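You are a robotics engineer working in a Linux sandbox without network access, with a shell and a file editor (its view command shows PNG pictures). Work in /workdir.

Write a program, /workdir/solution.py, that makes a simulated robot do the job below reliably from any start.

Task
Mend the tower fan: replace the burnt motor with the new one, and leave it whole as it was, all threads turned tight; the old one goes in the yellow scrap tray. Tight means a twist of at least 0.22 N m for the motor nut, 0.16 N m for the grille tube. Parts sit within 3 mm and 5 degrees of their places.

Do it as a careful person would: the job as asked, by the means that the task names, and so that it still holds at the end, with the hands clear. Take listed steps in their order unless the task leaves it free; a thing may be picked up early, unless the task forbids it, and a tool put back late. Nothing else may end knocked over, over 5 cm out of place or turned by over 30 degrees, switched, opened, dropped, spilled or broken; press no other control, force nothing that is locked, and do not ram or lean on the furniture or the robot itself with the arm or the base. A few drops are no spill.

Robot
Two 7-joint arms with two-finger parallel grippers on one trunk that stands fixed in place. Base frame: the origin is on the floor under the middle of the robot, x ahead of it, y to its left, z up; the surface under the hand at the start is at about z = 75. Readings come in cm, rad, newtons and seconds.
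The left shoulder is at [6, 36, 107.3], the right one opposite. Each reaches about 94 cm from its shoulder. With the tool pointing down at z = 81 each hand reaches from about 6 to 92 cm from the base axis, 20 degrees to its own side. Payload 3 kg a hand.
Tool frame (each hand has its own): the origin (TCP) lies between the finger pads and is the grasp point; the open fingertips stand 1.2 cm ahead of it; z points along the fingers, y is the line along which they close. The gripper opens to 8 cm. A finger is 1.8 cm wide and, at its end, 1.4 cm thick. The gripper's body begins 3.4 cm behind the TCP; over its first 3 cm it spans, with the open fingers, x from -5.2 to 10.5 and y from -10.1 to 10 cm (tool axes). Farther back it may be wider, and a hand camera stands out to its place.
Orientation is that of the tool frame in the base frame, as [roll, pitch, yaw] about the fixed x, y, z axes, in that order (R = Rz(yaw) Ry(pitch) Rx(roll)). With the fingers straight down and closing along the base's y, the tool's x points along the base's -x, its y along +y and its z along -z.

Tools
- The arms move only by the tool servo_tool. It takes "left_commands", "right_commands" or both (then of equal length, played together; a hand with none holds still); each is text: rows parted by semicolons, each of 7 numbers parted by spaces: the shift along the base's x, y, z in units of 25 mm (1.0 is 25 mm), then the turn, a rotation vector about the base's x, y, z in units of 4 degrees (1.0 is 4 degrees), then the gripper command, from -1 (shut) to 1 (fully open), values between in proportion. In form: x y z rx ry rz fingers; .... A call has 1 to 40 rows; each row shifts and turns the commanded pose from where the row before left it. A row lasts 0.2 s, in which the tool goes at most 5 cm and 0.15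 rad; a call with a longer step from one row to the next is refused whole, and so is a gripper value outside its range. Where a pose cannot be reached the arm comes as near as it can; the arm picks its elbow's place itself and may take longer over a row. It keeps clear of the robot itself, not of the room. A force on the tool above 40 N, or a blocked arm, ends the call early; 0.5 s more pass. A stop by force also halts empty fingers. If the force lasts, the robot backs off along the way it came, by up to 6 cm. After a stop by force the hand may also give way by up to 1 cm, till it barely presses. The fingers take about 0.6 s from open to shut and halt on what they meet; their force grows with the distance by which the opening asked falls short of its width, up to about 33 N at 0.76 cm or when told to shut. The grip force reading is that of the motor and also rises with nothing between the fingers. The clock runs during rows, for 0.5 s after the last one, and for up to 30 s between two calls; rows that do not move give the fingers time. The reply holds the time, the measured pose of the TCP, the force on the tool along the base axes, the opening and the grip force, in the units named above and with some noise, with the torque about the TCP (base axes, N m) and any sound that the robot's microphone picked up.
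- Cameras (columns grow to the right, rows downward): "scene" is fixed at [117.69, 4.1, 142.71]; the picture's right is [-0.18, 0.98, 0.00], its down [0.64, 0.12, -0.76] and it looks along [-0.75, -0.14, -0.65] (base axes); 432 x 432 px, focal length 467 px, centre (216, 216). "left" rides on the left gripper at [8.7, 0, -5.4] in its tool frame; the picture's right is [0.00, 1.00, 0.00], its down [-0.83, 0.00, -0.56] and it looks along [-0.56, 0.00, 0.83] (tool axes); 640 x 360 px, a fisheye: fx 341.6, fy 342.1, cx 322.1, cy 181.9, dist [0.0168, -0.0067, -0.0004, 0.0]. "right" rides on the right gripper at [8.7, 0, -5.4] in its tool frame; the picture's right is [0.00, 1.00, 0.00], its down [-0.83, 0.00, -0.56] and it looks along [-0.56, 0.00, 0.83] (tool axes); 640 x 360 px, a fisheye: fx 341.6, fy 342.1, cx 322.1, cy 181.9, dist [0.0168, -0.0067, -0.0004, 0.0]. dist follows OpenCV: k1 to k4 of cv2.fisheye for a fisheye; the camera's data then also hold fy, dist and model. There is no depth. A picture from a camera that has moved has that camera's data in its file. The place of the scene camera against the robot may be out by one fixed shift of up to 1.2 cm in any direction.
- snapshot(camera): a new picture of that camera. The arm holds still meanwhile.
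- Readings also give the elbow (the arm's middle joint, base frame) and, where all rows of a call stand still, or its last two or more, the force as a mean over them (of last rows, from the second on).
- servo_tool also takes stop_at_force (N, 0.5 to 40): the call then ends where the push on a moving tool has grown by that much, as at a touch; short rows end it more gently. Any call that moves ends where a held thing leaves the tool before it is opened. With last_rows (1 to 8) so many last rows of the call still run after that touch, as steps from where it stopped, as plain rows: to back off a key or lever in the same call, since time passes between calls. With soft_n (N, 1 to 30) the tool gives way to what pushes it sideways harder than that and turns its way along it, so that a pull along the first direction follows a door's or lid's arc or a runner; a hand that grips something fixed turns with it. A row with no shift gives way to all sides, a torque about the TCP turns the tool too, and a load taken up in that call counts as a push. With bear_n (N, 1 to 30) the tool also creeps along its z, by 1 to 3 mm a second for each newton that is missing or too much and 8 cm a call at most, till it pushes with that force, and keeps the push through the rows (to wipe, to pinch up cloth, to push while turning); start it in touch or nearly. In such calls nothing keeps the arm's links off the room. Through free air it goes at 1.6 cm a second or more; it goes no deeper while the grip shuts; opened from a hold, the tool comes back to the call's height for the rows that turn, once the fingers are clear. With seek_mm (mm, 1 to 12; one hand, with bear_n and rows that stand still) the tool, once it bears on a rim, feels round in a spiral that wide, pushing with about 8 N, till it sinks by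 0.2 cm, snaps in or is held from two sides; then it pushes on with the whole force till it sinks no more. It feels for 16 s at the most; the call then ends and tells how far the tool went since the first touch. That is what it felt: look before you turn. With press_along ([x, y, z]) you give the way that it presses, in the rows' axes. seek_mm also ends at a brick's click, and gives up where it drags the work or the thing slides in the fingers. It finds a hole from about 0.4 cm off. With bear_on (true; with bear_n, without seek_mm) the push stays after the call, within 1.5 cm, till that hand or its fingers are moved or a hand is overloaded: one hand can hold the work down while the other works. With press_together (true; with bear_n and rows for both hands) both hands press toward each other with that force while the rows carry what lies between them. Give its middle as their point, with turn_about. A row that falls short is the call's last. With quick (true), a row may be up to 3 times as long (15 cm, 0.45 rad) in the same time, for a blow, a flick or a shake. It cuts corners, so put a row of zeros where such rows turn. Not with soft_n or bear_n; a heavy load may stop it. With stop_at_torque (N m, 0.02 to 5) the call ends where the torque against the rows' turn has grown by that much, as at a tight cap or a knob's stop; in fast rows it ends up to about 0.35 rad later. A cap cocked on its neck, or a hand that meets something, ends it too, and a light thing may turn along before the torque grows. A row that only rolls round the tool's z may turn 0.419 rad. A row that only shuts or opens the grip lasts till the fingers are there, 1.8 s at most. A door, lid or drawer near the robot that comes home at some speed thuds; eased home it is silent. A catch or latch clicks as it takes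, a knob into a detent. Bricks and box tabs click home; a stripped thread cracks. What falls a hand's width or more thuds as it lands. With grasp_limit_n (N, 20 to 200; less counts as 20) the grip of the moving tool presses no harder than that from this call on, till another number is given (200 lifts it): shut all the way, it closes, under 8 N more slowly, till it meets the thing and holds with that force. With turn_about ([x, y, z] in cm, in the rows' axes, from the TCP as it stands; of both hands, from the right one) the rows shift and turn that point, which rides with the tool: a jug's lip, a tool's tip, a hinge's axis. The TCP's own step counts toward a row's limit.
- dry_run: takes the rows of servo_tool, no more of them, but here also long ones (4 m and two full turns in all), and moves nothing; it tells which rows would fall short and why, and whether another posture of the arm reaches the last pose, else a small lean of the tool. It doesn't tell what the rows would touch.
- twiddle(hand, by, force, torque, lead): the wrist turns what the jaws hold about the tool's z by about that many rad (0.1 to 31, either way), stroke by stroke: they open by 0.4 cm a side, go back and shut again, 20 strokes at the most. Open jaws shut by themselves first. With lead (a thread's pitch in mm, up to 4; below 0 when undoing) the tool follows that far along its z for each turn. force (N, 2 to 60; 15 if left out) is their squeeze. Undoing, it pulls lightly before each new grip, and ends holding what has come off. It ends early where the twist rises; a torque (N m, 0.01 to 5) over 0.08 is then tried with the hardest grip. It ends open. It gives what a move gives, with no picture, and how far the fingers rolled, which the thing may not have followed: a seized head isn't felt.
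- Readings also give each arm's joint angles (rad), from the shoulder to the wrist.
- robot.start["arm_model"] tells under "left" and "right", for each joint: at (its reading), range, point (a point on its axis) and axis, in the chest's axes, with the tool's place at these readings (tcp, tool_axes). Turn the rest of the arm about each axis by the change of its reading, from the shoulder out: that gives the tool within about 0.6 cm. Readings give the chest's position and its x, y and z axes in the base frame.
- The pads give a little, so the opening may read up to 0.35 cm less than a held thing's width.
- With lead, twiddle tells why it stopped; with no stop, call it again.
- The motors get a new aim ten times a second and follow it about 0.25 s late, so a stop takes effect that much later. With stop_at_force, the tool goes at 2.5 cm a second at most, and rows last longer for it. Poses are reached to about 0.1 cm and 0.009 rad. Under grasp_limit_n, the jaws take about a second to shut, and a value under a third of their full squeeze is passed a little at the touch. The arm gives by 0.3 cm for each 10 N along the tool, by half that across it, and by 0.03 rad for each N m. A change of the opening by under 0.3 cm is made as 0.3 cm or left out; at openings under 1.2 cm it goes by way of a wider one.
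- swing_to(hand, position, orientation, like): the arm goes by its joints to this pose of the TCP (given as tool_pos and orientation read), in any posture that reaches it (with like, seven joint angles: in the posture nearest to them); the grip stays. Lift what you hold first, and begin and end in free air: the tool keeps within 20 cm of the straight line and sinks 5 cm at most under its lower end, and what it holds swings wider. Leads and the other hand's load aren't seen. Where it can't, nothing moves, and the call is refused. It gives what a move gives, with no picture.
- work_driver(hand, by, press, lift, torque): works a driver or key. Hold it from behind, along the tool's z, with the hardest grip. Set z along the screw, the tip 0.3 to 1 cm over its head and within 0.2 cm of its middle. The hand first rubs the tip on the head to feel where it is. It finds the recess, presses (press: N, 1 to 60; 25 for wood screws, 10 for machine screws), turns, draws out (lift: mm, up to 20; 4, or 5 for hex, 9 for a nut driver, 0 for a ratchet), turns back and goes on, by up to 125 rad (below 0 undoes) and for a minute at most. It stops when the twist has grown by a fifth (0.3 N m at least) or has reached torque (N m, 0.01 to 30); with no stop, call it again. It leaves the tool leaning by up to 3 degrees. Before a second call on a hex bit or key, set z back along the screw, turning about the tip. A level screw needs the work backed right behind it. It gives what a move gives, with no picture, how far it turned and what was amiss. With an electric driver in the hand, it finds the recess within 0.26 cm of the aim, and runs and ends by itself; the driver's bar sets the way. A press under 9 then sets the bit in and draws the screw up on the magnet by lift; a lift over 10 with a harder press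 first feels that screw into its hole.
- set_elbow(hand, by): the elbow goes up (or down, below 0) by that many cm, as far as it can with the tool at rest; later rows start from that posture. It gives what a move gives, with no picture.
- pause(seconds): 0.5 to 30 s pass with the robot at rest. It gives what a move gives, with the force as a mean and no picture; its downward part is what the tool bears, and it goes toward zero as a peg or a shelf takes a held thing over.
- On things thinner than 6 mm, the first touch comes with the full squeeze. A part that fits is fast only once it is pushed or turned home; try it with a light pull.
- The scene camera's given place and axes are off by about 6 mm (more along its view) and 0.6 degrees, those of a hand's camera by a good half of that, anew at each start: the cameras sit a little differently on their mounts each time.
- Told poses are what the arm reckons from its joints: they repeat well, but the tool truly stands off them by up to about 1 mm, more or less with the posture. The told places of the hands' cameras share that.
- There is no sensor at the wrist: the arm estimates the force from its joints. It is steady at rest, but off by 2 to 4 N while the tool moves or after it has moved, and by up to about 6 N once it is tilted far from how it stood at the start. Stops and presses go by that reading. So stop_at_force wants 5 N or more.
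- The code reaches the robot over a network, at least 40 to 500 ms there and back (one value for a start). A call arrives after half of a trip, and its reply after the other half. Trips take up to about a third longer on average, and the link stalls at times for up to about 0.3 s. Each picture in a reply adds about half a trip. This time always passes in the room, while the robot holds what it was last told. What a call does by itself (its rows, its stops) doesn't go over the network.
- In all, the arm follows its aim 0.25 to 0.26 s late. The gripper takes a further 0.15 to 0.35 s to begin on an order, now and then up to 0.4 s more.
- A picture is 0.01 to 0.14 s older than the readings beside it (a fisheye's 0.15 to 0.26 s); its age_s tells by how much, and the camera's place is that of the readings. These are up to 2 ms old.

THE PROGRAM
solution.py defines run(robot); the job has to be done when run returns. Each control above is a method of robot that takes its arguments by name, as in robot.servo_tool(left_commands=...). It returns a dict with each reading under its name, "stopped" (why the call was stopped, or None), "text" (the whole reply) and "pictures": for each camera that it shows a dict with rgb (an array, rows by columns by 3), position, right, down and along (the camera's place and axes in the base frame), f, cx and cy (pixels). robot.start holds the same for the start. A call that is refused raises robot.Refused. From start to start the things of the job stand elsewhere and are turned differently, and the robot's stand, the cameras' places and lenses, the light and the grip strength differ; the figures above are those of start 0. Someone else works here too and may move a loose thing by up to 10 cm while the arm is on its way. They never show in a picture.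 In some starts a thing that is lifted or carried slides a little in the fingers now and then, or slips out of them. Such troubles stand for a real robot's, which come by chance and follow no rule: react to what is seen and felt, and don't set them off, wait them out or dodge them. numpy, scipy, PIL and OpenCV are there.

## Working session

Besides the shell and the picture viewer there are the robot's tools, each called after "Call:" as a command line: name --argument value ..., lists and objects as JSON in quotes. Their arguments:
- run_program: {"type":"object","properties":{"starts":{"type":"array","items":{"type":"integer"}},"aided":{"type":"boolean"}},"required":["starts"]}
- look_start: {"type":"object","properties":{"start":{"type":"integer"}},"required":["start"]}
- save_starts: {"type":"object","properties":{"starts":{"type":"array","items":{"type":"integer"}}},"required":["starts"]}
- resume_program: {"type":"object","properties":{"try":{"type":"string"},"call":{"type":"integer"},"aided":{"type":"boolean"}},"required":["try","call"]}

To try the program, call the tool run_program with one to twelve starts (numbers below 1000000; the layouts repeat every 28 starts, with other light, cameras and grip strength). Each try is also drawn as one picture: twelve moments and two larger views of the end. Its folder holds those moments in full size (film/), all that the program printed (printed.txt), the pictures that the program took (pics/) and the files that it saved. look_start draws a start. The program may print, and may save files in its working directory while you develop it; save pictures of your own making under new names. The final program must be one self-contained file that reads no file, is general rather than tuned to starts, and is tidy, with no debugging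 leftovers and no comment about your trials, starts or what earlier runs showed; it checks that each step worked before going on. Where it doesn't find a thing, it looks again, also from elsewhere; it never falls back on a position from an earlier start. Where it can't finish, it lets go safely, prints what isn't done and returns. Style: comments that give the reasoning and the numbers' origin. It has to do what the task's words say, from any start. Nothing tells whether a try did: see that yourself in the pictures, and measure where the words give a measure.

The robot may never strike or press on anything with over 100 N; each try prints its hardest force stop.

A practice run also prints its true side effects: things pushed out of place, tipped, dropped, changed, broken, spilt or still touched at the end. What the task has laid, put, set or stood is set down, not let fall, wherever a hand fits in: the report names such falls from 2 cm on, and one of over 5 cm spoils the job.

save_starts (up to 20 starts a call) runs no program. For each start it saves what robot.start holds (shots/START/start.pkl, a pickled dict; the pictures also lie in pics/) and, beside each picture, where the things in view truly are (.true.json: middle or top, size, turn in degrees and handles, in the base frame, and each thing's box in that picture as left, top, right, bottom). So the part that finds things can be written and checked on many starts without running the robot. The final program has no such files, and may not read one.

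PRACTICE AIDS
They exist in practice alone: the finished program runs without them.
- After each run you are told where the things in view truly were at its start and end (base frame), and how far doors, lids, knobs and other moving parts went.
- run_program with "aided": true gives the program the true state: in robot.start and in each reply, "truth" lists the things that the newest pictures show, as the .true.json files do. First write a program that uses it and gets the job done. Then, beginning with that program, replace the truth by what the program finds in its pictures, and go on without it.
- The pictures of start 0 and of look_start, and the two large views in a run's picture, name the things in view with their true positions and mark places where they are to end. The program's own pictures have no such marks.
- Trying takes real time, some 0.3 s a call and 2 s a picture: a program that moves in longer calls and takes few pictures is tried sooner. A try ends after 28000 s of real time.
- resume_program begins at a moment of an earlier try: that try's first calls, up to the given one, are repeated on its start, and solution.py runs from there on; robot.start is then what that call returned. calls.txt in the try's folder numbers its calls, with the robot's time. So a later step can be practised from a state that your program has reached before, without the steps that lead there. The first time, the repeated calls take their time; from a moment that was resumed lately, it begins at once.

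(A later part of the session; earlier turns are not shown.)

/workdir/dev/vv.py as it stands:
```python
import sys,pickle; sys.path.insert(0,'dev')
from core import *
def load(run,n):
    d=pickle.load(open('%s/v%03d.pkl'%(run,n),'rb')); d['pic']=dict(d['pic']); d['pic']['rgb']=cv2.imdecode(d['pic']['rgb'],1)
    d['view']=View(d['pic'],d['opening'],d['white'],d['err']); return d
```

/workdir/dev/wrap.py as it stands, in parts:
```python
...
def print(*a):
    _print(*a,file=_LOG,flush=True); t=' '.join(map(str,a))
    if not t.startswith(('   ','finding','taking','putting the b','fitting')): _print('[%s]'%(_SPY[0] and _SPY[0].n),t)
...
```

```bash
cd /workdir && cat src/50_look.py; cat dev/wrap.py; cat dev/lg.sh
```

```text
# ---------------------------------------------------------------- looking

IN_FAN = (0.04, 0.04, 0.5, 0, 0, 0)         # slack of a part on the fan's axis
IN_HAND = (0.15, 0.03, 0.2, 0, 1, 0)        # and of one between the pads, in tool axes
CLEAR = 1.6                                 # what is carried keeps this far from other things
LOOKOUT = TABLE + 31                        # the height for looking around: over the leaflet, which is 26.5 high


class Bench:
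    """The two arms, of which one at a time is out over the table, and what they have seen."""

    def __init__(self, robot):
        self.robot, self.room = robot, Room()
        self.arms = [Arm(robot, side) for side in ("left", "right")]
        self.arm = None                             # the arm that is out
        self.held = self.hold = None                # the part in its fingers, and its pose in the tool frame
        self.slid = 0.0                             # how far that part may have slid down since it was gripped

    def nearer_arm(self, point):
        return min(self.arms, key=lambda arm: apart(arm.shoulder, point))

    def other_arm(self, arm):
        return next(other for other in self.arms if other is not arm)

    def use(self, arm):
        """Draw the other arm back toward its shoulder, out of this one's way."""
        if arm is not self.arm:
            self.arm = self.other_arm(arm)
            self.withdraw()
            self.arm = arm

    def withdraw(self):
        rest = self.arm.shoulder * [1, 0.83, 1] + [36, 0, 7]
        self.travel(Tool(rest, self.arm.heading(rest)))

    def held_pose(self, tool):
        return Pose(tool.pos + tool.rot @ self.hold.foot - self.slid * UP, tool.rot @ self.hold.axis)

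    def way_is_clear(self, start, end):
        """Whether the hand and what it holds pass all things, and the leaflet, on the straight way."""
        count = int(max(apart(start.pos, end.pos) / 1.5, abs(start.yaw - end.yaw) / 8, abs(start.lean - end.lean) / 8))
        inside = []
        for share in np.linspace(0, 1, count + 2):
            tool = self.arm.between(start, end, share)
            centres, radii = arm_balls(self.arm, tool, self.arm.opening)
            if self.held:
                rings = [ring_points(r * self.held.radius, z * self.held.height, circle(14))
                         for r, z in [(0, 0), (0.5, 0), (1, 0), (1, 0.33), (1, 0.67), (1, 1)]]
                centres = np.vstack([centres, self.held_pose(tool).place(np.vstack(rings))])
                radii = np.append(radii, np.zeros(len(centres) - len(radii)))
            if min(self.room.gaps(centres, radii).min(), centres[:, 2].min() - TABLE) < CLEAR - 0.2:
                return False
            inside.append(self.room.elbow_room(centres[radii == 0]))
        return min(inside) > min(inside[0], inside[-1], 0) - 1.5

    def cruise_height(self, here, goal):
        """The lowest height at which the way from here to the goal is clear."""
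        here, goal = self.arm.unwound(here), self.arm.unwound(goal)
        height = max(here.pos[2], goal.pos[2])
        while height < LOOKOUT and not self.way_is_clear(here.at_height(height), goal.at_height(height)):
            height += 1
        return height

    def travel(self, goal):
        """Up, across and down to the goal."""
        arm, height = self.arm, self.cruise_height(self.arm.tool, goal)
        corners = [arm.drawn_in(end.at_height(max(min(height, LOOKOUT + 1), end.pos[2]))) for end in (arm.tool, goal)]
        arm.go(*[corner for corner, end in zip(corners, (arm.tool, goal)) if corner.pos[2] > end.pos[2] + 0.2], goal,
               step=2.5 if self.held else 4)

    def hiding(self, *without):
        """The things that may hide a part from the camera."""
        things = self.room.things(*without)
        if self.held and self.held not in without:
            things[self.held] = self.held_pose(self.arm.tool)
        return things

    def look(self):
        """A new picture; what it shows of the table and of things that were moved is taken in."""
        view, room = self.arm.view(self.robot.snapshot(camera=self.arm.side)), self.room
        if room.tray is None or room.tray.is_gone(view, self.hiding()):
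            room.tray = search_tray(view) or room.tray
        for part, pose in list(room.loose.items()):
            if (room.place_of(part) == "table" and not pose.upset and view.shows(pose.at(part.height / 2))
                    and colour_score(view, room.shape(part), pose.foot[None], UP, self.hiding(part), "table")[0] < 0.2):
                self.pick_out(view, part, pose.foot, 12)
        room.take_in(view)
        return view

    def pick_out(self, view, part, around, radius, ways=(STANDING,), ground="table"):
        """Search a picture for a part that is on this ground in one of these ways; tells whether it is there."""
        others, centre = self.hiding(part), np.append(around[:2], TABLE + TRAY_FLOOR * (ground == "yellow"))
        seen = best_sighting(search(view, self.room.shape(part), centre, radius, others, ground, way) for way in ways)
        # Among so many places another thing may look a little like the part, so this asks for more.
        if not seen or seen.score < 0.4 or seen.pose.fallen and seen.edges < 0.6:
            return False
        core = seen.pose.place(np.vstack([ring_points(part.radius / 2, share * part.height, circle(6))
                                          for share in (0.25, 0.5, 0.75)]))
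        middle = core.mean(0, keepdims=True)
        if in_sight(view, core, others).mean() < 0.6 or any(
                part_distance(other, pose, middle)[0] < 0.6 for other, pose in others.items() if other is not self.held):
            return False
        self.room.put(part, seen.pose)
        return True

    def sight_in_fan(self, view, part):
        """The part on the fan's axis, at its seat or somewhat over it; None if it is not there."""
        room = self.room
        seat = room.loose[BASE].foot + part.seat * UP
        return best_sighting(measure(view, part, Pose(seat + lift * UP), self.hiding(part), IN_FAN, miss=0.25)
                             for lift in np.arange(0, 3.1 if part is NUT else 1.6, 0.5))

    def sight(self, view, part):
        """Measure the part near where it is thought to be; its pose, or None if it is not there."""
        room = self.room
        if part in room.stack:
            seen = self.sight(view, BASE) and self.sight_in_fan(view, part)
            return seen and seen.pose
        pose, ground = room.loose[part], "yellow" if room.place_of(part) == "tray" else "table"
        if pose.perched:
            seen = best_sighting([measure(view, part, pose, self.hiding(part), (0.3, 0.3, 0.05, 0, 0, 0))])
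        else:
            seen = search(view, room.shape(part), part.lowest(pose), 1.5, self.hiding(part), ground,
                          LYING if pose.fallen else STANDING)
        if seen:
            room.loose[part] = seen.pose
        return seen and seen.pose

    def lookouts(self, around):
        """Pictures of this place from three sides, and then of the rest of the table, from near to far."""
        def look_at(point, back, roll):
            pos = np.append(point[:2], LOOKOUT) - back * self.arm.outward(point)
            self.travel(self.arm.drawn_in(Tool(pos, self.arm.heading(point) + roll)))
            return self.look()

        for back, roll in [(10, 0), (4, 90), (4, -90)]:
            yield look_at(around, back, roll)
        for point in sorted(disc_points(around, 100, 22), key=lambda point: apart(point, around))[1:]:
            # Each picture extends the map, so a point is only judged when its turn comes.
            arm = self.arm if self.held or apart(point, self.arm.shoulder) < 75 else self.nearer_arm(point)
            if (40 < apart(point, arm.shoulder) < 90 and self.room.margin("table", point) > 0
                    and self.room.margin("air", point) > 10):
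                self.use(arm)
                yield look_at(point, 10, 0)

    def pick_out_on_fan(self, views, part):
        """Search the pictures so far for a part that has dropped on the fan; tells whether it is there."""
        room, centre = self.room, self.room.loose[BASE].foot
        perch = search_perched(views, part, centre, self.hiding(part)) if len(views) == 3 else None
        if perch and apart(perch.at(part.height / 2), centre) > 0.4:
            room.put(part, perch)
            return True
        # From one side a part that hangs askew may look nearly seated, so a faint sighting waits for three.
        seen = room.fits_on_top(part) and self.sight_in_fan(views[-1], part)
        if seen and (seen.edges > 0.8 or len(views) >= 3):
            room.put(part)
            return True
        return False

    def find(self, part, around):
        """Search for a part that is not where it was thought to be."""
        room, views, ways = self.room, [], (STANDING,) if part is BASE else (STANDING, LYING)
        for view in self.lookouts(around):
            views.append(view)
            if part is not BASE and BASE in room.loose:
                if not self.sight(view, BASE):
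                    self.pick_out(view, BASE, room.loose[BASE].foot, 15)
                if self.pick_out_on_fan(views, part):
                    return
            if (self.pick_out(view, part, view.tool_pos, 50, ways)
                    or room.tray and self.pick_out(view, part, room.tray.centre, 7, ways, "yellow")):
                return
        raise Unfinished(f"the {part.name} is nowhere to be seen")

    def confirm(self, part):
        """Look at the part from here and give its pose; if it is not there, find it and begin again."""
        room = self.room
        if part in room.stack and self.arm.tool.lean < -5:
            self.arm.go(stood_back(self.arm.tool), step=2)
        view = self.look()
        pose = self.sight(view, part)
        if pose is None:
            missing = BASE if part in room.stack and not self.sight(view, BASE) else part
            self.find(missing, room.pose(missing).foot)
            raise Mishap(f"the {missing.name} was not where it was expected")
        return pose

    def find_tray(self, around):
        for view in self.lookouts(around):
            tray = search_tray(view)
            if tray:
                self.room.tray = tray
                return
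        raise Unfinished("the scrap tray is nowhere to be seen")

    def calibrate(self, arm, part):
        """Find how the camera sits on the hand, from pictures of one part taken from four sides."""
        room = self.room
        self.use(arm)
        shape, views, feet = room.shape(part), [], []
        for roll, height in [(135, 15), (45, 7), (-45, 15), (-135, 7)]:
            foot = room.loose[part].foot
            self.travel(arm.drawn_in(Tool(foot + (shape.height + height) * UP, arm.middle_yaw(foot) + roll)))
            views.append(self.look())
            if not self.pick_out(views[-1], part, room.loose[part].foot, 4):
                self.find(part, foot)
                raise Mishap(f"the {part.name} was not where it was expected")
            feet.append(room.loose[part].foot)
        # A shifted camera sees the part off its place by that shift, which turns with the hand.
        terms = np.vstack([np.hstack([np.eye(2), -view.tool_rot[:2, :2]]) for view in views])
        x, y, *shift = np.linalg.lstsq(terms, np.ravel([foot[:2] for foot in feet]), rcond=None)[0]
        error, foot, others = np.append(shift, np.zeros(4)), np.array([x, y, TABLE]), room.things(part)

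        def scene(change):
            pose, items = Pose(foot + [*change[6:8], 0]), []
            for view in views:
                view.remount(error + change[:6])
                items.append((view, shape, pose, others))
                if part is BASE and TUBE in room.stack:
                    items.append((view, TUBE, Pose(pose.foot + [*change[8:], TUBE.seat]), {**others, BASE: pose}))
            return items

        # The slack is the error that the robot's description gives for a camera's place and axes.
        change = fit_edges(scene, [0.3] * 3 + [0.3] * 3 + [0.5, 0.5, 0.05, 0.05], 9)
        if min(EdgeMatch(*item, 2).support for item in scene(change) if item[1] is shape) < 0.6:
            raise Mishap(f"the pictures of the {part.name} do not agree")
        arm.mount_error, arm.calibrated = error + change[:6], True
        room.loose[part] = Pose(foot + [*change[6:8], 0])

    def sight_slide(self, view):
        """How far the held part has slid down in the fingers: 0 unless the picture clearly tells otherwise."""
        part, rot = self.held, view.tool_rot
        foot, axis = view.tool_pos + rot @ self.hold.foot, rot @ self.hold.axis
        kept, *slid = (measure(view, part, Pose(foot - slide * UP, axis), {}, IN_HAND, rot, view.tool_pos, miss=0.3)
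                       for slide in np.arange(0, part.slide_room, 0.4))
        best = best_sighting(slid)
        return foot[2] - best.pose.foot[2] if best and best.score > kept.score + 0.15 else 0.0





# ================= development logging (not part of the final program)
import pickle as _pk, time as _tm, traceback as _tb
np.set_printoptions(precision=2, suppress=True, linewidth=220)
_N={'tower fan base':(BASE,2),'new motor':(NEW_MOTOR,2.4),'burnt motor':(OLD_MOTOR,2.4),'motor sleeve':(SLEEVE,.78),'motor nut':(NUT,1.6),'blower drum':(DRUM,5.15),'grille tube':(TUBE,6.6)}
_print=print; _LOG=open('log.txt','w'); _SPY=[None]
def print(*a):
    _print(*a,file=_LOG,flush=True); t=' '.join(map(str,a))
    if not t.startswith(('   ','finding','taking','putting the b','fitting')): _print('[%s]'%(_SPY[0] and _SPY[0].n),t)
class _Spy:
    def __init__(s,r): s.r=r; s.start=r.start; s.Refused=r.Refused; s.truth={}; s.n=0; s.pics=0; s.note(r.start)
    def note(s,r):
        s.now={t['name']:t for t in r.get('truth') or []}; s.truth.update(s.now)
    def servo_tool(s,**k):
        t0=_tm.time(); r=s.r.servo_tool(**k); t0=_tm.time()-t0; s.n+=1; h='left' if 'left_commands' in k else 'right'
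        rows=np.array([[float(v) for v in x.split()] for x in k[h+'_commands'].split(';')])
        R=Rotation.from_euler('xyz',r[h+'_orientation']).as_matrix()
        tail=[l.replace('the force on the tool changed by as much as was asked','FORCE').split('; the commanded')[0][:150]+(' heard'+l.split('heard')[1] if 'heard' in l[150:] else '') for l in r['text'].split('\n') if not l.startswith(('left_','right_','chest','time','stops so','head pan')) and 'joints allow' not in l]
        print('   #%d %.0fs(%.0f) %s n%d d%s t%.0f -> %s y%.1f l%.1f F%s T%s w%.2f E%s'%(s.n,r['time'],t0,h[0],len(rows),rows[:,:3].sum(0)*2.5,rows[:,5].sum()*4,np.array(r[h+'_tool_pos']),np.degrees(np.arctan2(-R[0,1],R[1,1])),np.degrees(np.arcsin(R[2,0])),np.array(r[h+'_ft_force']),np.array(r[h+'_ft_torque']),r[h+'_grip_width'],np.round(r[h+'_elbow']).astype(int)),*['%s=%s'%(a,b) for a,b in k.items() if 'comm' not in a],'|'.join(tail))
        return r
    def set_elbow(s,**k):
        r=s.r.set_elbow(**k); s.n+=1; print('SET ELBOW',r[k['hand']+'_elbow']); return r
    def snapshot(s,**k):
        r=s.r.snapshot(**k); s.n+=1; s.pics+=1; s.note(r); s.last=r; return r
    def __getattr__(s,n): return getattr(s.r,n)
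def _err(spy,part,pose):
    for n,t in spy.now.items():
        if n in _N and _N[n][0].name==part.name: return 'err%s tilt%s yaw%s'%(pose.at(_N[n][1])-t['centre'],t.get('tilt'),t['yaw'])
    return ''
_look=Bench.look
def _l(self):
    before={p:q.foot for p,q in self.room.loose.items()}; tray=self.room.tray
    v=_look(self); spy=self.robot
    d=dict(pic={**v.pic,'rgb':cv2.imencode('.png',v.pic['rgb'])[1]},opening=self.arm.opening,white=self.arm.white,err=self.arm.mount_error,truth=list(spy.now.values()),held=self.held and (self.held.name,self.hold.foot,self.hold.axis),stack=[p.name for p in self.room.stack],loose={p.name:(q.foot,q.axis,q.perched) for p,q in self.room.loose.items()})
    _pk.dump(d,open('v%03d.pkl'%spy.n,'wb')); print('   #%d look'%spy.n,*['NOTICED %s %s->%s'%(p.name,before[p],q.foot) for p,q in self.room.loose.items() if p in before and apart(before[p],q.foot)>1.5],'TRAY %s'%self.room.tray.centre if self.room.tray is not tray else ''); return v
Bench.look=_l
_bs=best_sighting; _lastS=[None]
def best_sighting(ss):
    ss=[s for s in ss if s]; _lastS[0]=max(ss,key=lambda s:s.score,default=None); return _bs(ss)
_ms=measure; _lastM=[None]
def measure(*a,**k): _lastM[0]=_ms(*a,**k); return _lastM[0]
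def _q(s): return 'e%.2f c%.2f'%(s.edges,s.colours) if s else 'nothing'
_sight=Bench.sight
def _s(self,view,part):
    p=_sight(self,view,part); print('      sight',part.name,p and p.foot,_q(_lastS[0]),_err(self.robot,part,p) if p else 'FAILED'); return p
Bench.sight=_s
_sh=Bench.sight_slide
def _h(self,view):
    _lastS[0]=None; p=_sh(self,view); w=lambda h:Pose(view.tool_pos+view.tool_rot@h.foot,view.tool_rot@h.axis)
    print('      held',self.held.name,'slide %.2f'%p,'best other',_q(_lastS[0]),'nominal',_err(self.robot,self.held,w(self.hold))); return p
Bench.sight_slide=_h
_cal=Bench.calibrate
def _c(self,arm,part):
    _cal(self,arm,part); print('      calibrated',self.arm.side,self.arm.mount_error,_err(self.robot,part,self.room.loose[part]))
Bench.calibrate=_c
_run=run
def run(robot):
    t0=_tm.time(); spy=_SPY[0]=_Spy(robot)
    try: _run(spy)
    except Exception: print(_tb.format_exc())
    print('REAL %.0f s, cpu %.0f s, calls %d, pics %d'%(_tm.time()-t0,_tm.process_time(),spy.n,spy.pics))
_att=Job.attempt
def _a(self,step,*args):
    try: return _att(self,step,*args)
    except (Mishap,Unfinished): raise
    except Exception: print(_tb.format_exc()); raise
Job.attempt=_a
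_sp=search_perched
def search_perched(views,part,*a):
    p=_sp(views,part,*a); print('      perched',part.name,p and (p.at(part.height/2),round(p.tilt),round(p.heading)),_q(_lastS[0])); return p
_go=Arm.go
def _g(self,*a,**k):
    try: return _go(self,*a,**k)
    finally:
        if self.elbow_swing()>40: print('      swing %.0f'%self.elbow_swing())
Arm.go=_g
#!/bin/bash
# lg.sh run from to
awk -v a=$2 -v b=$3 '/^   #[0-9]+/{n=substr($1,2)+0} n>=a&&n<=b' runs/$1/log.txt | sed -E 's/ +/ /g; s/\[ /[/g; s/ \]/]/g; s/ T\[[^]]*\]//; s/stop_at_force/saf/; s/\((left|right) hand\)//; s/d\[0\. 0\. 0\.\] //; s/ t-?0 / /' | sed -E 's/head pan.*//' | cut -c1-${4:-190}
```

```bash
cd /workdir && ls runs | tail -30; grep -n "taking\|fitting\|putting\|again\|sight base" runs/044_start132/log.txt | head -120
```

```text
041_start120
041_start121
041_start122
041_start123
042_start0
042_start12
042_start16
042_start18
042_start3
042_start4
042_start7
042_start9
043_start100
043_start16
043_start20
043_start44
043_start72
043_start9
044_start124
044_start125
044_start126
044_start127
044_start128
044_start129
044_start130
044_start131
044_start132
044_start133
044_start134
044_start135
12:taking off the grille tube
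16:      sight base [82.59 29.14 75.  ] e0.96 c0.96 
44:      sight base [82.62 28.96 75.  ] e0.91 c0.93 
50:      sight base [82.63 28.96 75.  ] e0.98 c0.97 
70:taking off the blower drum
74:      sight base [82.57 29.01 75.  ] e0.96 c0.96 
91:taking off the motor nut
95:      sight base [82.58 29.02 75.  ] e0.92 c0.97 
128:      sight base [82.65 28.83 75.  ] e0.91 c0.97 
133:      sight base [82.63 28.92 75.  ] e0.94 c0.98 
153:taking off the motor sleeve
157:      sight base [82.63 28.84 75.  ] e0.95 c0.94 
177:putting the burnt motor in the tray
181:      sight base [82.64 28.81 75.  ] e0.97 c0.98 
218:fitting the new motor
235:      sight base [82.62 28.74 75.  ] e0.98 c0.98 
242:      sight base [82.61 28.75 75.  ] e0.95 c0.98 
244:fitting the motor sleeve
261:      sight base [82.62 28.76 75.  ] e0.99 c0.98 
268:   #207 408s(4) l n8 d[0. 0. 0.] t0 -> [82.52 28.83 80.91] y-5.3 l-0.6 F[ 1.  -0.3  4.5] T[-0.01  0.26 -0.14] w3.20 E[ 37  33 116] press_along=[0, 0, -1] bear_n=9 seek_mm=3 the left tool went since the first touch: [-0.13, 0.02, -1.23]|stopped in row 8 (left hand): it sank and bears again, or is held from two sides
272:      sight base [82.63 28.74 75.  ] e0.94 c0.96 
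274:fitting the motor nut
291:      sight base [82.62 28.73 75.  ] e0.96 c0.97 
300:      sight base [82.56 28.7  75.  ] e0.95 c0.98 
305:      sight base [82.57 28.7  75.  ] e0.94 c0.98 
344:      sight base [82.75 28.54 75.  ] e0.89 c0.88 
346:fitting the blower drum
363:      sight base [82.68 28.51 75.  ] e0.92 c0.96 
368:   #287 569s(6) l n8 d[0. 0. 0.] t0 -> [82.6  28.72 89.05] y-5.5 l-0.8 F[-1.3 -0.4  2.7] T[ 0.17 -0.22 -0.01] w4.00 E[ 36  34 120] press_along=[0, 0, -1] bear_n=9 seek_mm=3 the left tool went since the first touch: [-0.15, 0.11, -0.8]|stopped in row 8 (left hand): it sank and bears again, or is held from two sides
372:      sight base [82.68 28.5  75.  ] e0.92 c0.96 
374:fitting the grille tube
391:      sight base [82.78 28.45 75.  ] e1.00 c0.98 
400:      sight base [82.76 28.46 75.  ] e0.96 c0.97 
405:      sight base [82.73 28.5  75.  ] e0.93 c0.95 
442:      sight base [82.6 28.2 75. ] e0.88 c0.96 
```

```bash
cd /workdir && ls runs/044_start132 | grep -v pkl; cat runs/044_start132/printed.txt | tail -40; python3 - <<'E'
import pickle,glob
for f in sorted(glob.glob('runs/044_start132/v*.pkl'))[:3]:
    d=pickle.load(open(f,'rb')); print(f,[ (t['name'],t['yaw']) for t in d['truth']])
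E
```

```text
calls.txt
film
film.png
log.txt
pics
printed.txt
solution.py
[348] The fan is mended.
[349] REAL 1015 s, cpu 19 s, calls 349, pics 64
runs/044_start132/v003.pkl []
runs/044_start132/v005.pkl []
runs/044_start132/v007.pkl []
```

```bash
cd /workdir && sed -n '16,45p;95,130p;305,345p;405,445p' runs/044_start132/log.txt | sed -E 's/ +/ /g; s/\[ /[/g; s/ \]/]/g; s/stop_at_force/saf/; s/d\[0\. 0\. 0\.\] //' | cut -c1-210
```

```text
 sight base [82.59 29.14 75.] e0.96 c0.96 
 sight grille tube [82.55 29.16 77.6] e0.96 c0.73 
 #13 33s(1) l n3 d[-0.04 0.04 -0.03] t0 -> [82.52 29.15 96.01] y-170.3 l-0.1 F[0.1 -1.4 2.1] T[0.17 0.07 -0.12] w7.52 E[36 39 121] 
 #14 36s(2) l n11 d[0.03 0.01 -4.61] t0 -> [82.54 29.13 91.36] y-170.3 l-0.0 F[0.1 -1.4 0.7] T[0.25 0.13 -0.22] w7.52 E[36 39 119] saf=8 
 #15 36s(1) l n1 t0 -> [82.53 29.13 91.36] y-170.3 l-0.1 F[0.1 -1.5 0.6] T[0.24 0.13 -0.21] w7.52 E[36 39 119] 
 #16 38s(1) l n3 d[0. 0. 0.5] t31 -> [82.55 29.11 91.85] y-139.2 l-0.2 F[0.5 0.8 1.2] T[-0.08 0.07 -0.04] w7.52 E[36 38 120] 
 #17 42s(4) l n16 d[0.04 0.03 -2.9] t0 -> [82.59 29.11 89.6] y-139.5 l-0.2 F[0.6 0.1 1.8] T[-0.03 0.11 0.11] w7.52 E[36 38 119] saf=6 stopped in row 15 (left hand): FORCE
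 #18 44s(4) l n1 t0 -> [82.52 29.18 89.61] y-139.4 l-0.3 F[-2.2 0. 1.5] T[0.04 0.16 0.01] w5.64 E[36 38 119] 
 #19 46s(6) l n6 t0 -> [82.52 29.19 89.6] y-139.4 l-0.2 F[-9.4 1.2 18.8] T[0.05 0.29 0.] w5.64 E[36 38 119] bear_n=18 
 #20 50s(20) l n20 t229 -> [82.62 29.31 89.7] y89.9 l-0.3 F[-2.3 -0.5 17.3] T[0.31 0.52 -0.12] w5.64 E[36 31 120] bear_n=18 
 #21 52s(4) l n1 t0 -> [82.63 29.33 89.72] y89.9 l-0.3 F[1.9 -2.3 2.6] T[0.22 0.2 -0.06] w7.44 E[36 31 120] 
 #22 55s(3) l n12 d[0. 0. 1.67] t-229 -> [82.56 29.11 90.22] y-139.9 l-0.3 F[0.9 -1.6 1.6] T[0.24 0.15 -0.07] w7.44 E[36 38 119] 
 #23 57s(2) l n7 d[0.03 0.03 -1.08] t0 -> [82.6 29.15 89.75] y-139.6 l-0.3 F[0.4 0.5 1.9] T[0.13 0.13 -0.02] w7.44 E[36 38 119] saf=6 stopped in row 4 (left hand): FORCE
 #24 58s(5) l n1 t0 -> [82.58 29.17 89.75] y-139.6 l-0.3 F[0.1 0.1 2.1] T[0.18 0.13 -0.04] w5.64 E[36 38 119] heard: pop
 #25 62s(16) l n13 t229 -> [82.62 29.25 89.92] y89.8 l-0.3 F[0.7 0.6 12.] T[0.25 0.42 -0.13] w5.64 E[36 31 120] bear_n=10 heard: snap
 #26 64s(5) l n1 t0 -> [82.62 29.26 89.92] y89.8 l-0.3 F[1.6 -2.7 0.6] T[0.25 0.22 -0.12] w7.44 E[36 31 120] 
 #27 67s(3) l n12 d[0. 0. 1.15] t-229 -> [82.56 29.2 90.41] y-139.7 l-0.3 F[1. 0.2 0.9] T[-0.09 0.16 -0.05] w7.44 E[36 38 120] 
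 #28 69s(3) l n7 d[0.03 -0.06 -1.08] t0 -> [82.59 29.07 89.94] y-139.4 l-0.1 F[-0.7 -2. 0.8] T[0.17 -0.08 0.01] w7.44 E[36 38 119] saf=6 stopped in row 7 (left hand): FORCE
 #29 71s(6) l n1 t0 -> [82.59 29.1 89.94] y-139.4 l-0.2 F[-3. -1.1 1.2] T[0.23 -0.05 -0.05] w5.60 E[36 38 119] 
 #30 74s(17) l n13 t229 -> [82.64 29.29 90.1] y89.9 l-0.2 F[-4.5 3.4 10.] T[0.02 0.13 -0.05] w5.60 E[36 31 120] bear_n=10 
 #31 76s(6) l n1 t0 -> [82.63 29.3 90.11] y89.9 l-0.2 F[0.9 -0.8 -0.3] T[-0.16 0.12 -0.09] w7.48 E[36 31 120] 
 #32 80s(3) l n12 d[0. 0. 1.15] t-229 -> [82.58 29.14 90.59] y-139.7 l0.0 F[0.5 -1.3 0.5] T[0.21 0.07 -0.2] w7.48 E[36 37 120] 
 #33 82s(3) l n7 d[0.01 -0. -1.07] t0 -> [82.61 29.12 90.16] y-139.6 l0.0 F[-0.2 -0.6 3.3] T[0.01 0.02 -0.03] w7.48 E[36 37 120] saf=6 stopped in row 6 (left hand): FORCE
 #34 84s(6) l n1 t0 -> [82.59 29.14 90.16] y-139.6 l0.0 F[-0.4 -0.8 2.2] T[0.02 -0.02 -0.04] w5.60 E[36 38 120] 
 #35 87s(16) l n13 t229 -> [82.65 29.17 90.15] y89.7 l-0.2 F[-1.2 0.5 8.8] T[-0.04 0.25 -0.36] w5.56 E[36 31 120] bear_n=10 
 #36 89s(4) l n1 t0 -> [82.65 29.17 90.15] y89.8 l-0.2 F[0.2 -1.1 0.7] T[-0.04 -0.03 -0.34] w7.48 E[36 31 120] 
 #37 91s(2) l n9 d[0. 0. 6.5] t0 -> [82.58 29.13 95.96] y89.8 l-0.2 F[-0.5 -1.9 2.3] T[0.08 -0.01 -0.01] w7.48 E[35 31 122] 
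 #38 look 
 sight base [82.62 28.96 75.] e0.91 c0.93 
 sight grille tube [82.62 29. 78.14] e0.94 c0.96 
 sight base [82.58 29.02 75.] e0.92 c0.97 
 sight motor nut [82.57 29.04 77.98] e0.83 c0.80 
 #75 158s(1) l n3 d[0.05 -0. -0.07] t-0 -> [82.63 29.06 85.36] y5.9 l0.3 F[-1.9 0.2 1.3] T[0.01 0.01 -0.08] w6.24 E[37 33 118] 
 #76 161s(3) l n11 d[-0.06 -0.02 -4.88] t0 -> [82.52 29.05 80.5] y5.9 l0.3 F[0.3 0.5 0.4] T[-0.07 0.04 -0.06] w6.24 E[37 33 116] saf=8 
 #77 162s(1) l n1 t0 -> [82.53 29.06 80.52] y5.9 l0.3 F[0.3 0.4 0.4] T[-0.07 0.06 -0.06] w6.24 E[37 33 116] 
 #78 164s(2) l n9 d[0. 0. 0.5] t-175 -> [82.48 29.07 80.94] y-169.7 l0.0 F[-0.8 -2.7 -0.6] T[0.19 -0.11 -0.04] w6.24 E[38 38 115] 
 #79 166s(1) l n4 d[0.1 -0.05 -0.44] t0 -> [82.57 29.01 80.5] y-169.2 l0.1 F[-0.4 -0.5 1.7] T[-0.11 -0.03 -0.1] w6.24 E[38 38 114] saf=6 
 #80 168s(2) l n1 t0 -> [82.57 29.08 80.52] y-169.1 l0.2 F[-2.4 2.2 0.2] T[-0.08 -0.06 -0.11] w4.40 E[38 38 115] 
 #81 170s(3) l n6 t0 -> [82.59 29.08 80.51] y-169.1 l0.5 F[-9.3 2.8 18.7] T[0.01 0.06 -0.1] w4.40 E[38 38 115] bear_n=18 
 #82 175s(12) l n22 t259 -> [82.71 29.14 80.61] y89.6 l-0.1 F[-6.7 3.5 20.8] T[0.1 0.35 -0.23] w4.40 E[37 30 115] bear_n=18 
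 #83 177s(4) l n1 t0 -> [82.7 29.14 80.6] y89.6 l0.0 F[0.2 -1.2 1.9] T[0.12 0.05 -0.2] w6.24 E[37 30 115] 
 #84 180s(3) l n13 d[0. 0. 1.67] t-259 -> [82.55 29.04 81.15] y-169.6 l0.2 F[-0.9 0. 1.9] T[0.1 -0.03 -0.03] w6.24 E[38 38 115] 
 #85 182s(2) l n4 d[0.03 -0.02 -0.52] t0 -> [82.67 28.98 80.62] y-169.1 l0.1 F[1.7 -3.4 1.6] T[0.35 0.15 -0.04] w6.24 E[38 38 114] saf=6 
 #86 184s(3) l n1 t0 -> [82.65 29.03 80.63] y-169.0 l0.1 F[1.7 -0.9 2.] T[0.3 0.01 -0.04] w4.40 E[38 38 115] 
 #87 188s(10) l n15 t259 -> [82.68 29.1 80.72] y89.3 l-0.1 F[0.3 2.1 11.6] T[0.11 0.37 -0.23] w4.40 E[37 30 115] bear_n=10 
 #88 190s(2) l n1 t0 -> [82.67 29.09 80.71] y89.3 l-0.1 F[1.2 -0.8 2.9] T[0.12 0.19 -0.19] w6.12 E[37 30 115] 
 #89 193s(3) l n13 d[0. 0. 1.15] t-259 -> [82.63 28.98 81.18] y-169.4 l0.3 F[-1.5 -0.3 1.6] T[0.27 -0.06 -0.18] w6.12 E[38 38 115] 
 #90 194s(1) l n4 d[-0.05 0.04 -0.41] t0 -> [82.55 28.93 80.82] y-169.1 l0.3 F[-0.8 -1.4 1.] T[0.21 0.16 -0.14] w6.12 E[38 38 115] saf=6 
 #91 196s(2) l n1 t0 -> [82.55 28.97 80.82] y-169.1 l0.3 F[-1. -1.6 0.6] T[0.3 0.07 -0.2] w4.36 E[38 38 115] 
 #92 200s(8) l n15 t259 -> [82.63 29.27 80.92] y89.8 l-0.0 F[-4.6 4.9 13.3] T[-0.16 -0.07 -0.28] w4.36 E[37 30 116] bear_n=10 
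 #93 202s(2) l n1 t0 -> [82.62 29.28 80.93] y89.9 l0.1 F[0.1 -0.4 1.4] T[-0.04 -0.03 -0.29] w6.16 E[37 30 116] 
 #94 205s(2) l n13 d[0. 0. 1.15] t-259 -> [82.5 29. 81.33] y-170.1 l0.1 F[1.1 -3.7 1.2] T[0.28 0.14 -0.17] w6.16 E[38 38 115] 
 #95 207s(2) l n4 d[0.08 0.02 -0.41] t0 -> [82.64 29.01 80.88] y-169.6 l0.1 F[-0.6 0. 0.8] T[0.01 0.01 -0.12] w6.16 E[38 38 115] saf=6 
 #96 208s(2) l n1 t0 -> [82.63 29.05 80.88] y-169.6 l0.1 F[-1.6 0.9 1.1] T[-0.09 -0.12 -0.12] w4.36 E[38 38 115] 
 #97 212s(8) l n15 t259 -> [82.68 29.11 80.99] y89.9 l0.1 F[-0.9 2.2 8.7] T[-0.12 0.27 -0.15] w4.36 E[37 30 115] bear_n=10 
 #98 214s(2) l n1 t0 -> [82.67 29.11 80.98] y89.8 l0.1 F[-1. 0. 1.6] T[-0.13 -0.06 -0.13] w6.16 E[37 30 115] 
 #99 218s(2) l n13 d[0. 0. 1.15] t-259 -> [82.63 29.05 81.5] y-170.1 l0.2 F[-0.8 -1.3 2.1] T[-0.07 -0.04 -0.18] w6.16 E[38 38 115] 
 #100 219s(2) l n4 d[-0.05 -0.03 -0.44] t0 -> [82.6 28.99 81.07] y-169.5 l0.1 F[0.5 0.5 2.] T[-0.23 0.17 -0.03] w6.16 E[38 38 115] saf=6 
 #101 221s(2) l n1 t0 -> [82.6 29.02 81.08] y-169.5 l0.1 F[0.1 0.9 1.] T[-0.27 0.11 0.] w4.44 E[38 38 115] 
 #102 225s(6) l n15 t259 -> [82.69 29.09 81.05] y90.1 l0.0 F[-1.6 2.3 11.1] T[0.06 0. -0.23] w4.44 E[37 30 115] bear_n=10 
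 #103 227s(2) l n1 t0 -> [82.69 29.09 81.05] y90.2 l-0.0 F[-0.1 -0.7 0.7] T[0.18 -0.01 -0.21] w6.16 E[37 30 116] 
 #104 229s(1) l n7 d[0. 0. 5.] t0 -> [82.53 28.98 85.35] y89.7 l0.2 F[-0.9 0. 0.1] T[-0.13 -0.27 -0.14] w6.16 E[36 30 118] 
 #105 look 
 sight base [82.65 28.83 75.] e0.91 c0.97 
 sight motor nut [82.64 28.8 78.55] e0.80 c0.85 
 #106 230s(1) l n1 t0 -> [82.53 28.98 85.34] y89.7 l0.2 F[-0.9 0. 0.2] T[-0.14 -0.26 -0.13] w6.16 E[36 30 118] 
 sight base [82.57 28.7 75.] e0.94 c0.98 
 sight motor nut [82.55 28.71 78.54] e0.76 c0.86 
 #234 450s(1) l n3 d[-0. 0. -0.06] t-0 -> [82.56 28.69 85.44] y-5.6 l-0.3 F[0. -0.9 2.5] T[0.25 0.13 -0.1] w6.20 E[37 33 118] 
 #235 453s(2) l n10 d[-0.01 0.02 -4.4] t0 -> [82.52 28.69 81.] y-5.6 l-0.3 F[-0.8 -0.5 0.5] T[0.16 0.03 -0.11] w6.20 E[37 33 116] saf=8 
 #236 454s(1) l n1 t0 -> [82.51 28.69 81.02] y-5.6 l-0.3 F[-0.8 -0.6 0.5] T[0.15 0.03 -0.12] w6.20 E[37 33 116] 
 #237 456s(1) l n6 d[0. 0. 0.5] t95 -> [82.56 28.68 81.52] y90.3 l-0.2 F[-0.5 1.3 1.9] T[0.05 0.15 -0.3] w6.20 E[37 30 116] 
 #238 458s(1) l n4 d[0.01 0.02 -0.41] t0 -> [82.56 28.72 81.09] y89.8 l-0.2 F[-0.4 -1.8 0.4] T[0.19 0.24 -0.16] w6.20 E[37 30 116] saf=6 
 #239 459s(2) l n1 t0 -> [82.6 28.72 81.09] y89.8 l-0.2 F[-0.9 -1.3 1.1] T[0.12 0.16 -0.18] w4.44 E[37 30 116] 
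 #240 461s(2) l n4 t0 -> [82.6 28.72 81.08] y89.8 l-0.2 F[-8.4 -0.4 14.9] T[0.11 0.34 -0.17] w4.44 E[37 30 115] bear_n=14 
 #241 466s(9) l n23 t-229 -> [82.85 28.9 80.99] y-139.0 l0.1 F[-0.1 1.3 15.2] T[0.05 0.25 -0.05] w4.44 E[38 37 115] bear_n=14 
 #242 468s(2) l n1 t0 -> [82.85 28.91 80.99] y-138.9 l0.0 F[0.8 -1.9 1.7] T[0.15 0.29 -0.07] w6.16 E[38 37 115] 
 #243 471s(2) l n12 d[0. 0. 1.41] t228 -> [82.59 28.69 81.54] y89.8 l-0.1 F[1.8 -0.8 1.] T[0.2 0.32 -0.28] w6.16 E[37 30 116] 
 #244 472s(1) l n4 d[-0.02 0.01 -0.56] t0 -> [82.47 28.74 80.92] y89.5 l-0.1 F[0.7 -1.5 2.4] T[0.3 0.13 -0.21] w6.16 E[37 30 116] saf=6 
 #245 474s(2) l n1 t0 -> [82.48 28.75 80.96] y89.5 l-0.1 F[2.1 -1.5 2.4] T[0.26 0.36 -0.26] w4.32 E[37 30 116] 
 #246 476s(2) l n4 t0 -> [82.49 28.75 80.96] y89.5 l-0.1 F[-3.1 -0.7 13.1] T[0.28 0.51 -0.28] w4.32 E[37 30 116] bear_n=14 
 #247 481s(8) l n23 t-229 -> [82.6 28.85 80.89] y-139.1 l0.2 F[-8. 1. 15.] T[-0.12 0.03 0.06] w4.32 E[38 37 115] bear_n=14 
 #248 483s(4) l n1 t0 -> [82.6 28.86 80.89] y-139.1 l0.1 F[0.2 -1.1 -0.1] T[0. 0.02 0.07] w6.20 E[38 37 115] 
 #249 486s(2) l n12 d[0. 0. 1.41] t229 -> [82.54 28.8 81.37] y90.3 l0.0 F[0.8 1. 1.9] T[-0.05 0.25 0.13] w6.20 E[37 30 116] 
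 #250 488s(1) l n4 d[0.03 -0.1 -0.51] t0 -> [82.56 28.65 80.86] y89.7 l0.0 F[0.9 -3.2 -0.9] T[0.22 0.2 0.04] w6.20 E[37 30 116] saf=6 
 #251 490s(2) l n1 t0 -> [82.57 28.65 80.89] y89.7 l0.0 F[0.8 -3.2 -1.] T[0.22 0.22 0.03] w4.44 E[37 30 116] 
 #252 491s(2) l n4 t0 -> [82.58 28.65 80.88] y89.7 l0.0 F[-8.8 -2.3 15.4] T[0.24 0.31 0.06] w4.44 E[37 30 116] bear_n=14 
 #253 497s(10) l n23 t-229 -> [82.9 28.92 80.76] y-138.8 l0.1 F[3.4 2.5 12.6] T[-0.02 0.41 -0.1] w4.44 E[38 37 114] bear_n=14 
 #254 498s(3) l n1 t0 -> [82.89 28.94 80.75] y-139.0 l0.1 F[0.3 -1.7 -0.8] T[0.07 0.13 -0.1] w6.12 E[38 37 115] 
 #255 502s(2) l n12 d[0. 0. 1.41] t229 -> [82.53 28.65 81.19] y90.0 l-0.1 F[1. -1.1 1.1] T[0.05 0.3 -0.14] w6.12 E[37 30 116] 
 #256 503s(1) l n4 d[0.04 0.05 -0.46] t0 -> [82.58 28.7 80.69] y89.4 l-0.1 F[2.3 -1. 1.9] T[0.01 0.32 -0.03] w6.12 E[37 30 116] saf=6 
 #257 505s(3) l n1 t0 -> [82.6 28.68 80.74] y89.4 l0.0 F[-1.7 -1.9 3.9] T[-0.03 -0.01 0.02] w4.44 E[37 30 115] 
 #258 507s(3) l n4 t0 -> [82.61 28.68 80.74] y89.4 l-0.0 F[-6.5 -0.7 14.6] T[-0.01 0.2 -0.03] w4.44 E[37 30 115] bear_n=14 
 #259 512s(12) l n23 t-229 -> [82.78 28.85 80.64] y-139.0 l0.1 F[0. 1.6 13.1] T[-0.2 0.41 -0.06] w4.44 E[38 37 115] bear_n=14 
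 #260 514s(2) l n1 t0 -> [82.78 28.86 80.63] y-139.0 l0.1 F[2.1 -0.1 0.2] T[-0.01 0.41 -0.04] w6.12 E[38 37 115] 
 #261 517s(2) l n12 d[0. 0. 1.41] t229 -> [82.59 28.7 81.14] y89.9 l-0.1 F[1.2 -1.8 0.5] T[0.16 0.1 -0.16] w6.12 E[37 30 116] 
 #262 518s(1) l n4 d[-0.02 0. -0.54] t0 -> [82.59 28.68 80.6] y89.4 l-0.2 F[1. -0.7 0.6] T[0.09 0.03 -0.02] w6.12 E[37 30 115] saf=6 
 #263 520s(3) l n1 t0 -> [82.57 28.67 80.61] y89.4 l-0.2 F[-3.3 -2.6 2.7] T[0.15 -0.17 0.02] w4.32 E[37 30 115] 
 #264 522s(3) l n4 t0 -> [82.58 28.67 80.61] y89.4 l-0.2 F[-8.3 -1.7 14.4] T[0.19 -0.04 0.05] w4.32 E[37 30 115] bear_n=14 
 #265 526s(9) l n19 t-184 -> [82.73 28.91 80.51] y-93.3 l-0.3 F[-2.9 0.7 15.8] T[0.19 0.78 0.28] w4.32 E[38 36 115] bear_n=14 
 #266 528s(3) l n5 t-5 -> [82.74 28.82 80.52] y-98.1 l-0.1 F[2.2 1.1 16.2] T[-0.05 0.66 0.31] w4.32 E[38 36 115] bear_n=18 
 #267 530s(3) l n5 t-5 -> [82.77 28.73 80.54] y-103.0 l0.1 F[-4.3 -2.7 18.3] T[0.32 0.58 0.45] w4.32 E[38 36 115] bear_n=18 
 #268 532s(3) l n1 t0 -> [82.76 28.73 80.53] y-103.0 l0.1 F[-1.1 -2.6 0.6] T[0.23 0.07 0.01] w6.20 E[38 36 115] 
 #269 534s(1) l n8 d[0. 0. 6.04] t0 -> [82.55 28.68 85.43] y-103.9 l0.0 F[-0.6 -0.7 -0.7] T[-0.01 0.08 0.] w6.20 E[37 37 118] 
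 #270 look 
 sight base [82.75 28.54 75.] e0.89 c0.88 
 sight motor nut [82.74 28.56 77.98] e0.86 c0.93 
 sight base [82.73 28.5 75.] e0.93 c0.95 
 sight grille tube [82.73 28.54 78.19] e0.97 c0.93 
 #314 618s(1) l n3 d[-0.02 0.05 0.01] t0 -> [82.74 28.51 96.] y-5.2 l-0.2 F[-1.2 -1. 0.6] T[-0.06 0.03 -0.11] w7.48 E[35 34 122] 
 #315 621s(2) l n10 d[-0.01 0.03 -4.01] t0 -> [82.69 28.51 91.95] y-5.2 l-0.2 F[-0.5 -2.7 1.] T[0.31 0. 0.02] w7.48 E[36 34 121] saf=8 
 #316 622s(1) l n1 t0 -> [82.69 28.5 91.94] y-5.2 l-0.2 F[-0.3 -2.8 1.] T[0.33 0. 0.02] w7.48 E[36 34 121] 
 #317 624s(2) l n6 d[0. 0. 0.5] t95 -> [82.71 28.51 92.46] y89.8 l0.2 F[0.3 -0.5 1.2] T[0.2 0.23 -0.16] w7.48 E[35 31 121] 
 #318 628s(4) l n16 d[0.02 -0.01 -2.91] t0 -> [82.77 28.52 90.15] y89.3 l0.2 F[1.5 0.5 2.2] T[0.1 0.25 0.05] w7.48 E[36 31 120] saf=6 stopped in row 16 (left hand): FORCE
 #319 630s(5) l n1 t0 -> [82.76 28.52 90.15] y89.4 l0.1 F[1.7 0.6 1.5] T[0.1 0.27 0.05] w5.60 E[36 31 120] 
 #320 631s(6) l n4 t0 -> [82.78 28.52 90.14] y89.4 l0.1 F[-2.6 1.2 13.8] T[0.15 0.45 0.06] w5.60 E[36 31 120] bear_n=14 
 #321 637s(26) l n25 t-255 -> [82.95 28.67 90.] y-165.7 l0.3 F[4.7 -0.9 13.1] T[0.26 0.32 0.08] w5.56 E[37 38 119] bear_n=14 
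 #322 639s(4) l n1 t0 -> [82.97 28.71 89.99] y-165.6 l0.2 F[0.2 -2.2 1.2] T[0.35 0.17 0.07] w7.48 E[37 38 119] 
 #323 642s(3) l n13 d[0. 0. 1.41] t255 -> [82.75 28.59 90.61] y90.0 l0.4 F[0.5 -1.2 0.9] T[0.02 0.07 -0.16] w7.48 E[36 31 120] 
 #324 644s(3) l n8 d[-0.02 -0.09 -1.27] t0 -> [82.81 28.52 89.95] y89.4 l0.3 F[-0.2 -1.2 3.4] T[0. 0.08 -0.1] w7.48 E[36 31 120] saf=6 stopped in row 7 (left hand): FORCE
 #325 646s(6) l n1 t0 -> [82.85 28.52 89.94] y89.3 l0.3 F[0.3 -0.5 1.5] T[-0.07 -0.01 -0.12] w5.60 E[36 31 120] heard: pop
 #326 648s(5) l n4 t0 -> [82.85 28.49 89.94] y89.3 l0.3 F[-4.5 0.3 13.8] T[-0.04 0.22 -0.11] w5.60 E[36 31 119] bear_n=14 
 #327 654s(22) l n25 t-255 -> [83.08 28.71 89.8] y-165.3 l0.8 F[6.2 2.7 13.7] T[-0.04 0.25 -0.25] w5.60 E[37 38 119] bear_n=14 heard: snap
 #328 655s(3) l n1 t0 -> [83.11 28.73 89.78] y-165.3 l0.6 F[-0.4 -2.2 -0.6] T[0.13 0.13 -0.22] w7.40 E[37 38 119] 
 #329 659s(2) l n13 d[0. 0. 1.41] t255 -> [82.75 28.45 90.19] y89.4 l0.1 F[-0.6 -0.2 0.2] T[0.2 0.11 -0.13] w7.40 E[36 31 120] 
 #330 661s(2) l n7 d[-0.02 0.05 -1.06] t0 -> [82.79 28.47 89.72] y89.1 l0.1 F[-0.5 -1.4 2.2] T[0.19 0.18 0.09] w7.40 E[36 31 120] saf=6 stopped in row 6 (left hand): FORCE
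 #331 662s(4) l n1 t0 -> [82.78 28.45 89.76] y89.1 l0.1 F[3.8 -0.4 0.8] T[-0.12 0.29 0.] w5.64 E[36 31 120] heard: pop
 #332 664s(5) l n4 t0 -> [82.89 28.38 89.72] y89.1 l-0.1 F[0.8 -2.1 13.1] T[0.16 0.7 -0.01] w5.64 E[36 31 119] bear_n=14 
 #333 669s(16) l n21 t-210 -> [83.13 28.32 89.61] y-120.5 l0.2 F[8. -3. 13.3] T[-0.36 0.22 0.02] w5.64 E[36 37 119] bear_n=14 
 #334 671s(5) l n5 t-5 -> [83.05 28.14 89.58] y-125.7 l0.1 F[3.9 -7.6 18.2] T[0.12 0.4 0.] w5.64 E[37 37 119] bear_n=18 
 #335 672s(5) l n5 t-5 -> [82.97 28.06 89.58] y-130.6 l0.1 F[1.5 -8.7 18.1] T[0.12 0.36 0.04] w5.64 E[37 37 119] bear_n=18 
 #336 674s(4) l n5 t-5 -> [82.94 28.08 89.58] y-135.8 l0.1 F[0.1 -8.5 17.5] T[0.14 0.22 0.08] w5.64 E[37 37 119] bear_n=18 
 #337 676s(5) l n5 t-5 -> [82.88 28.11 89.56] y-140.6 l0.1 F[-2.1 -6.9 17.9] T[0.14 0.25 0.1] w5.64 E[37 37 119] bear_n=18 
 #338 678s(5) l n5 t-5 -> [82.87 28.35 89.55] y-145.5 l-0.0 F[-5.2 -1.7 18.1] T[-0.16 0.33 0.02] w5.64 E[37 37 119] bear_n=18 heard: snap
 #339 679s(5) l n5 t-5 -> [82.84 28.46 89.56] y-149.7 l0.1 F[-2.7 -1.1 18.3] T[0.11 0.48 0.45] w5.64 E[37 37 119] bear_n=18 
 #340 681s(5) l n5 t-5 -> [82.83 28.48 89.55] y-154.5 l0.1 F[-1.2 -0.9 17.6] T[0.12 0.45 0.7] w5.64 E[37 38 119] bear_n=18 
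 #341 683s(4) l n1 t0 -> [82.84 28.47 89.59] y-154.4 l0.1 F[0.3 -1.5 3.] T[0.23 0.2 -0.04] w7.44 E[37 38 119] 
 #342 684s(1) l n2 d[0. 0. 1.67] t-0 -> [82.74 28.51 90.06] y-155.9 l0.0 F[1.2 1.2 0.1] T[-0.17 0.29 0.] w7.44 E[36 38 119] 
 #343 686s(1) l n8 d[-0.01 -0.01 1.34] t0 -> [82.79 28.54 91.47] y-155.9 l0.1 F[-0.7 -2.9 0.1] T[0.23 0.13 0.12] w7.44 E[36 38 120] saf=6 
 #344 688s(2) l n1 t0 -> [82.81 28.49 91.45] y-155.9 l0.1 F[1.1 -3.7 0.1] T[0.27 0.24 0.15] w5.72 E[36 38 119] 
 #345 691s(5) l n12 t0 -> [82.83 28.5 91.44] y-155.9 l0.3 F[-2.2 -3.4 19.6] T[0.38 0.5 0.15] w5.72 E[36 37 119] bear_n=20 press_along=[0, 0, -1] 
 #346 693s(3) l n1 t0 -> [82.82 28.5 91.43] y-155.9 l0.4 F[1.3 -3.1 1.4] T[0.23 0.31 0.13] w7.52 E[36 37 120] 
 #347 695s(1) l n7 d[0. 0. 5.87] t0 -> [82.76 28.49 95.98] y-155.9 l0.0 F[0.1 -1.3 1.7] T[0.07 0.13 0.01] w7.52 E[36 37 121] 
 #348 look 
 sight base [82.6 28.2 75.] e0.88 c0.96 
 sight grille tube [82.55 28.23 77.6] e0.99 c0.66 
The fan is mended.
 #349 703s(4) l n32 d[-40.75 1.39 18.32] t146 -> [41.94 30.02 114.3] y-10.0 l0.1 F[2.1 0.5 2.6] T[-0.16 0.29 -0.11] w7.52 E[-6 28 137] 
```

```bash
cd /workdir && cat dev/sh.py; ls runs/044_start132/*.pkl | tr '\n' ' ' | sed 's#runs/044_start132/##g'; ls runs/044_start132/film; cat dev/off.py
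```

```text
import sys; sys.path.insert(0,'/workdir/dev')
from vv import *
ims=[]
for a in sys.argv[2:]:
    r,n=a.split(':'); im=load('runs/'+r,int(n))['pic']['rgb'].copy(); cv2.putText(im,a,(5,15),0,.5,(255,255,0),1); ims.append(im)
show(ims,int(sys.argv[1]))
v003.pkl v005.pkl v007.pkl v009.pkl v012.pkl v038.pkl v042.pkl v047.pkl v049.pkl v051.pkl v056.pkl v059.pkl v064.pkl v066.pkl v071.pkl v074.pkl v105.pkl v108.pkl v113.pkl v115.pkl v117.pkl v122.pkl v125.pkl v130.pkl v132.pkl v134.pkl v139.pkl v142.pkl v147.pkl v149.pkl v156.pkl v161.pkl v163.pkl v165.pkl v170.pkl v173.pkl v178.pkl v180.pkl v182.pkl v188.pkl v191.pkl v196.pkl v198.pkl v200.pkl v210.pkl v213.pkl v218.pkl v220.pkl v222.pkl v230.pkl v233.pkl v270.pkl v273.pkl v278.pkl v280.pkl v282.pkl v290.pkl v293.pkl v298.pkl v300.pkl v302.pkl v310.pkl v313.pkl v348.pkl 00_0s.png
01_27s.png
02_62s.png
03_87s.png
04_127s.png
05_161s.png
06_229s.png
07_284s.png
08_394s.png
09_491s.png
10_642s.png
11_703s.png
"""Offline: rebuild a Job from the saved looks of a run (no robot)."""
import sys; sys.path.insert(0,'/workdir/dev')
from vv import *
BY={p.name:p for p in PARTS.values()}
class Fake:
    def __init__(s,start): s.start=start
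def rebuild(run,upto,layout=None):
    import re,os
    st=int(re.search(r'start(\d+)',run).group(1))
    job=Job(Fake(shot(st%28)[0])); room=job.room
    for f in sorted(glob.glob(run+'/v*.pkl')):
        n=int(f[-7:-4])
        if n>upto: break
        d=load(run,n); v=d['view']
        room.loose={BY[k]:Pose(*q) for k,q in d['loose'].items()}; room.stack=[BY[k] for k in d['stack']]
        room.tray=search_tray(v) or room.tray
        room.take_in(v)
    job.arm=job.fitter=job.nearer_arm(room.loose[BASE].foot)
    for a in job.arms: a.calibrated=a is job.fitter
    return job,d
```

```bash
cd /workdir && python3 dev/sh.py 3 044_start132:12 044_start132:38 044_start132:74 044_start132:105 044_start132:142 044_start132:196 044_start132:233 044_start132:270 044_start132:313 044_start132:348
```

```text
(no output)
```

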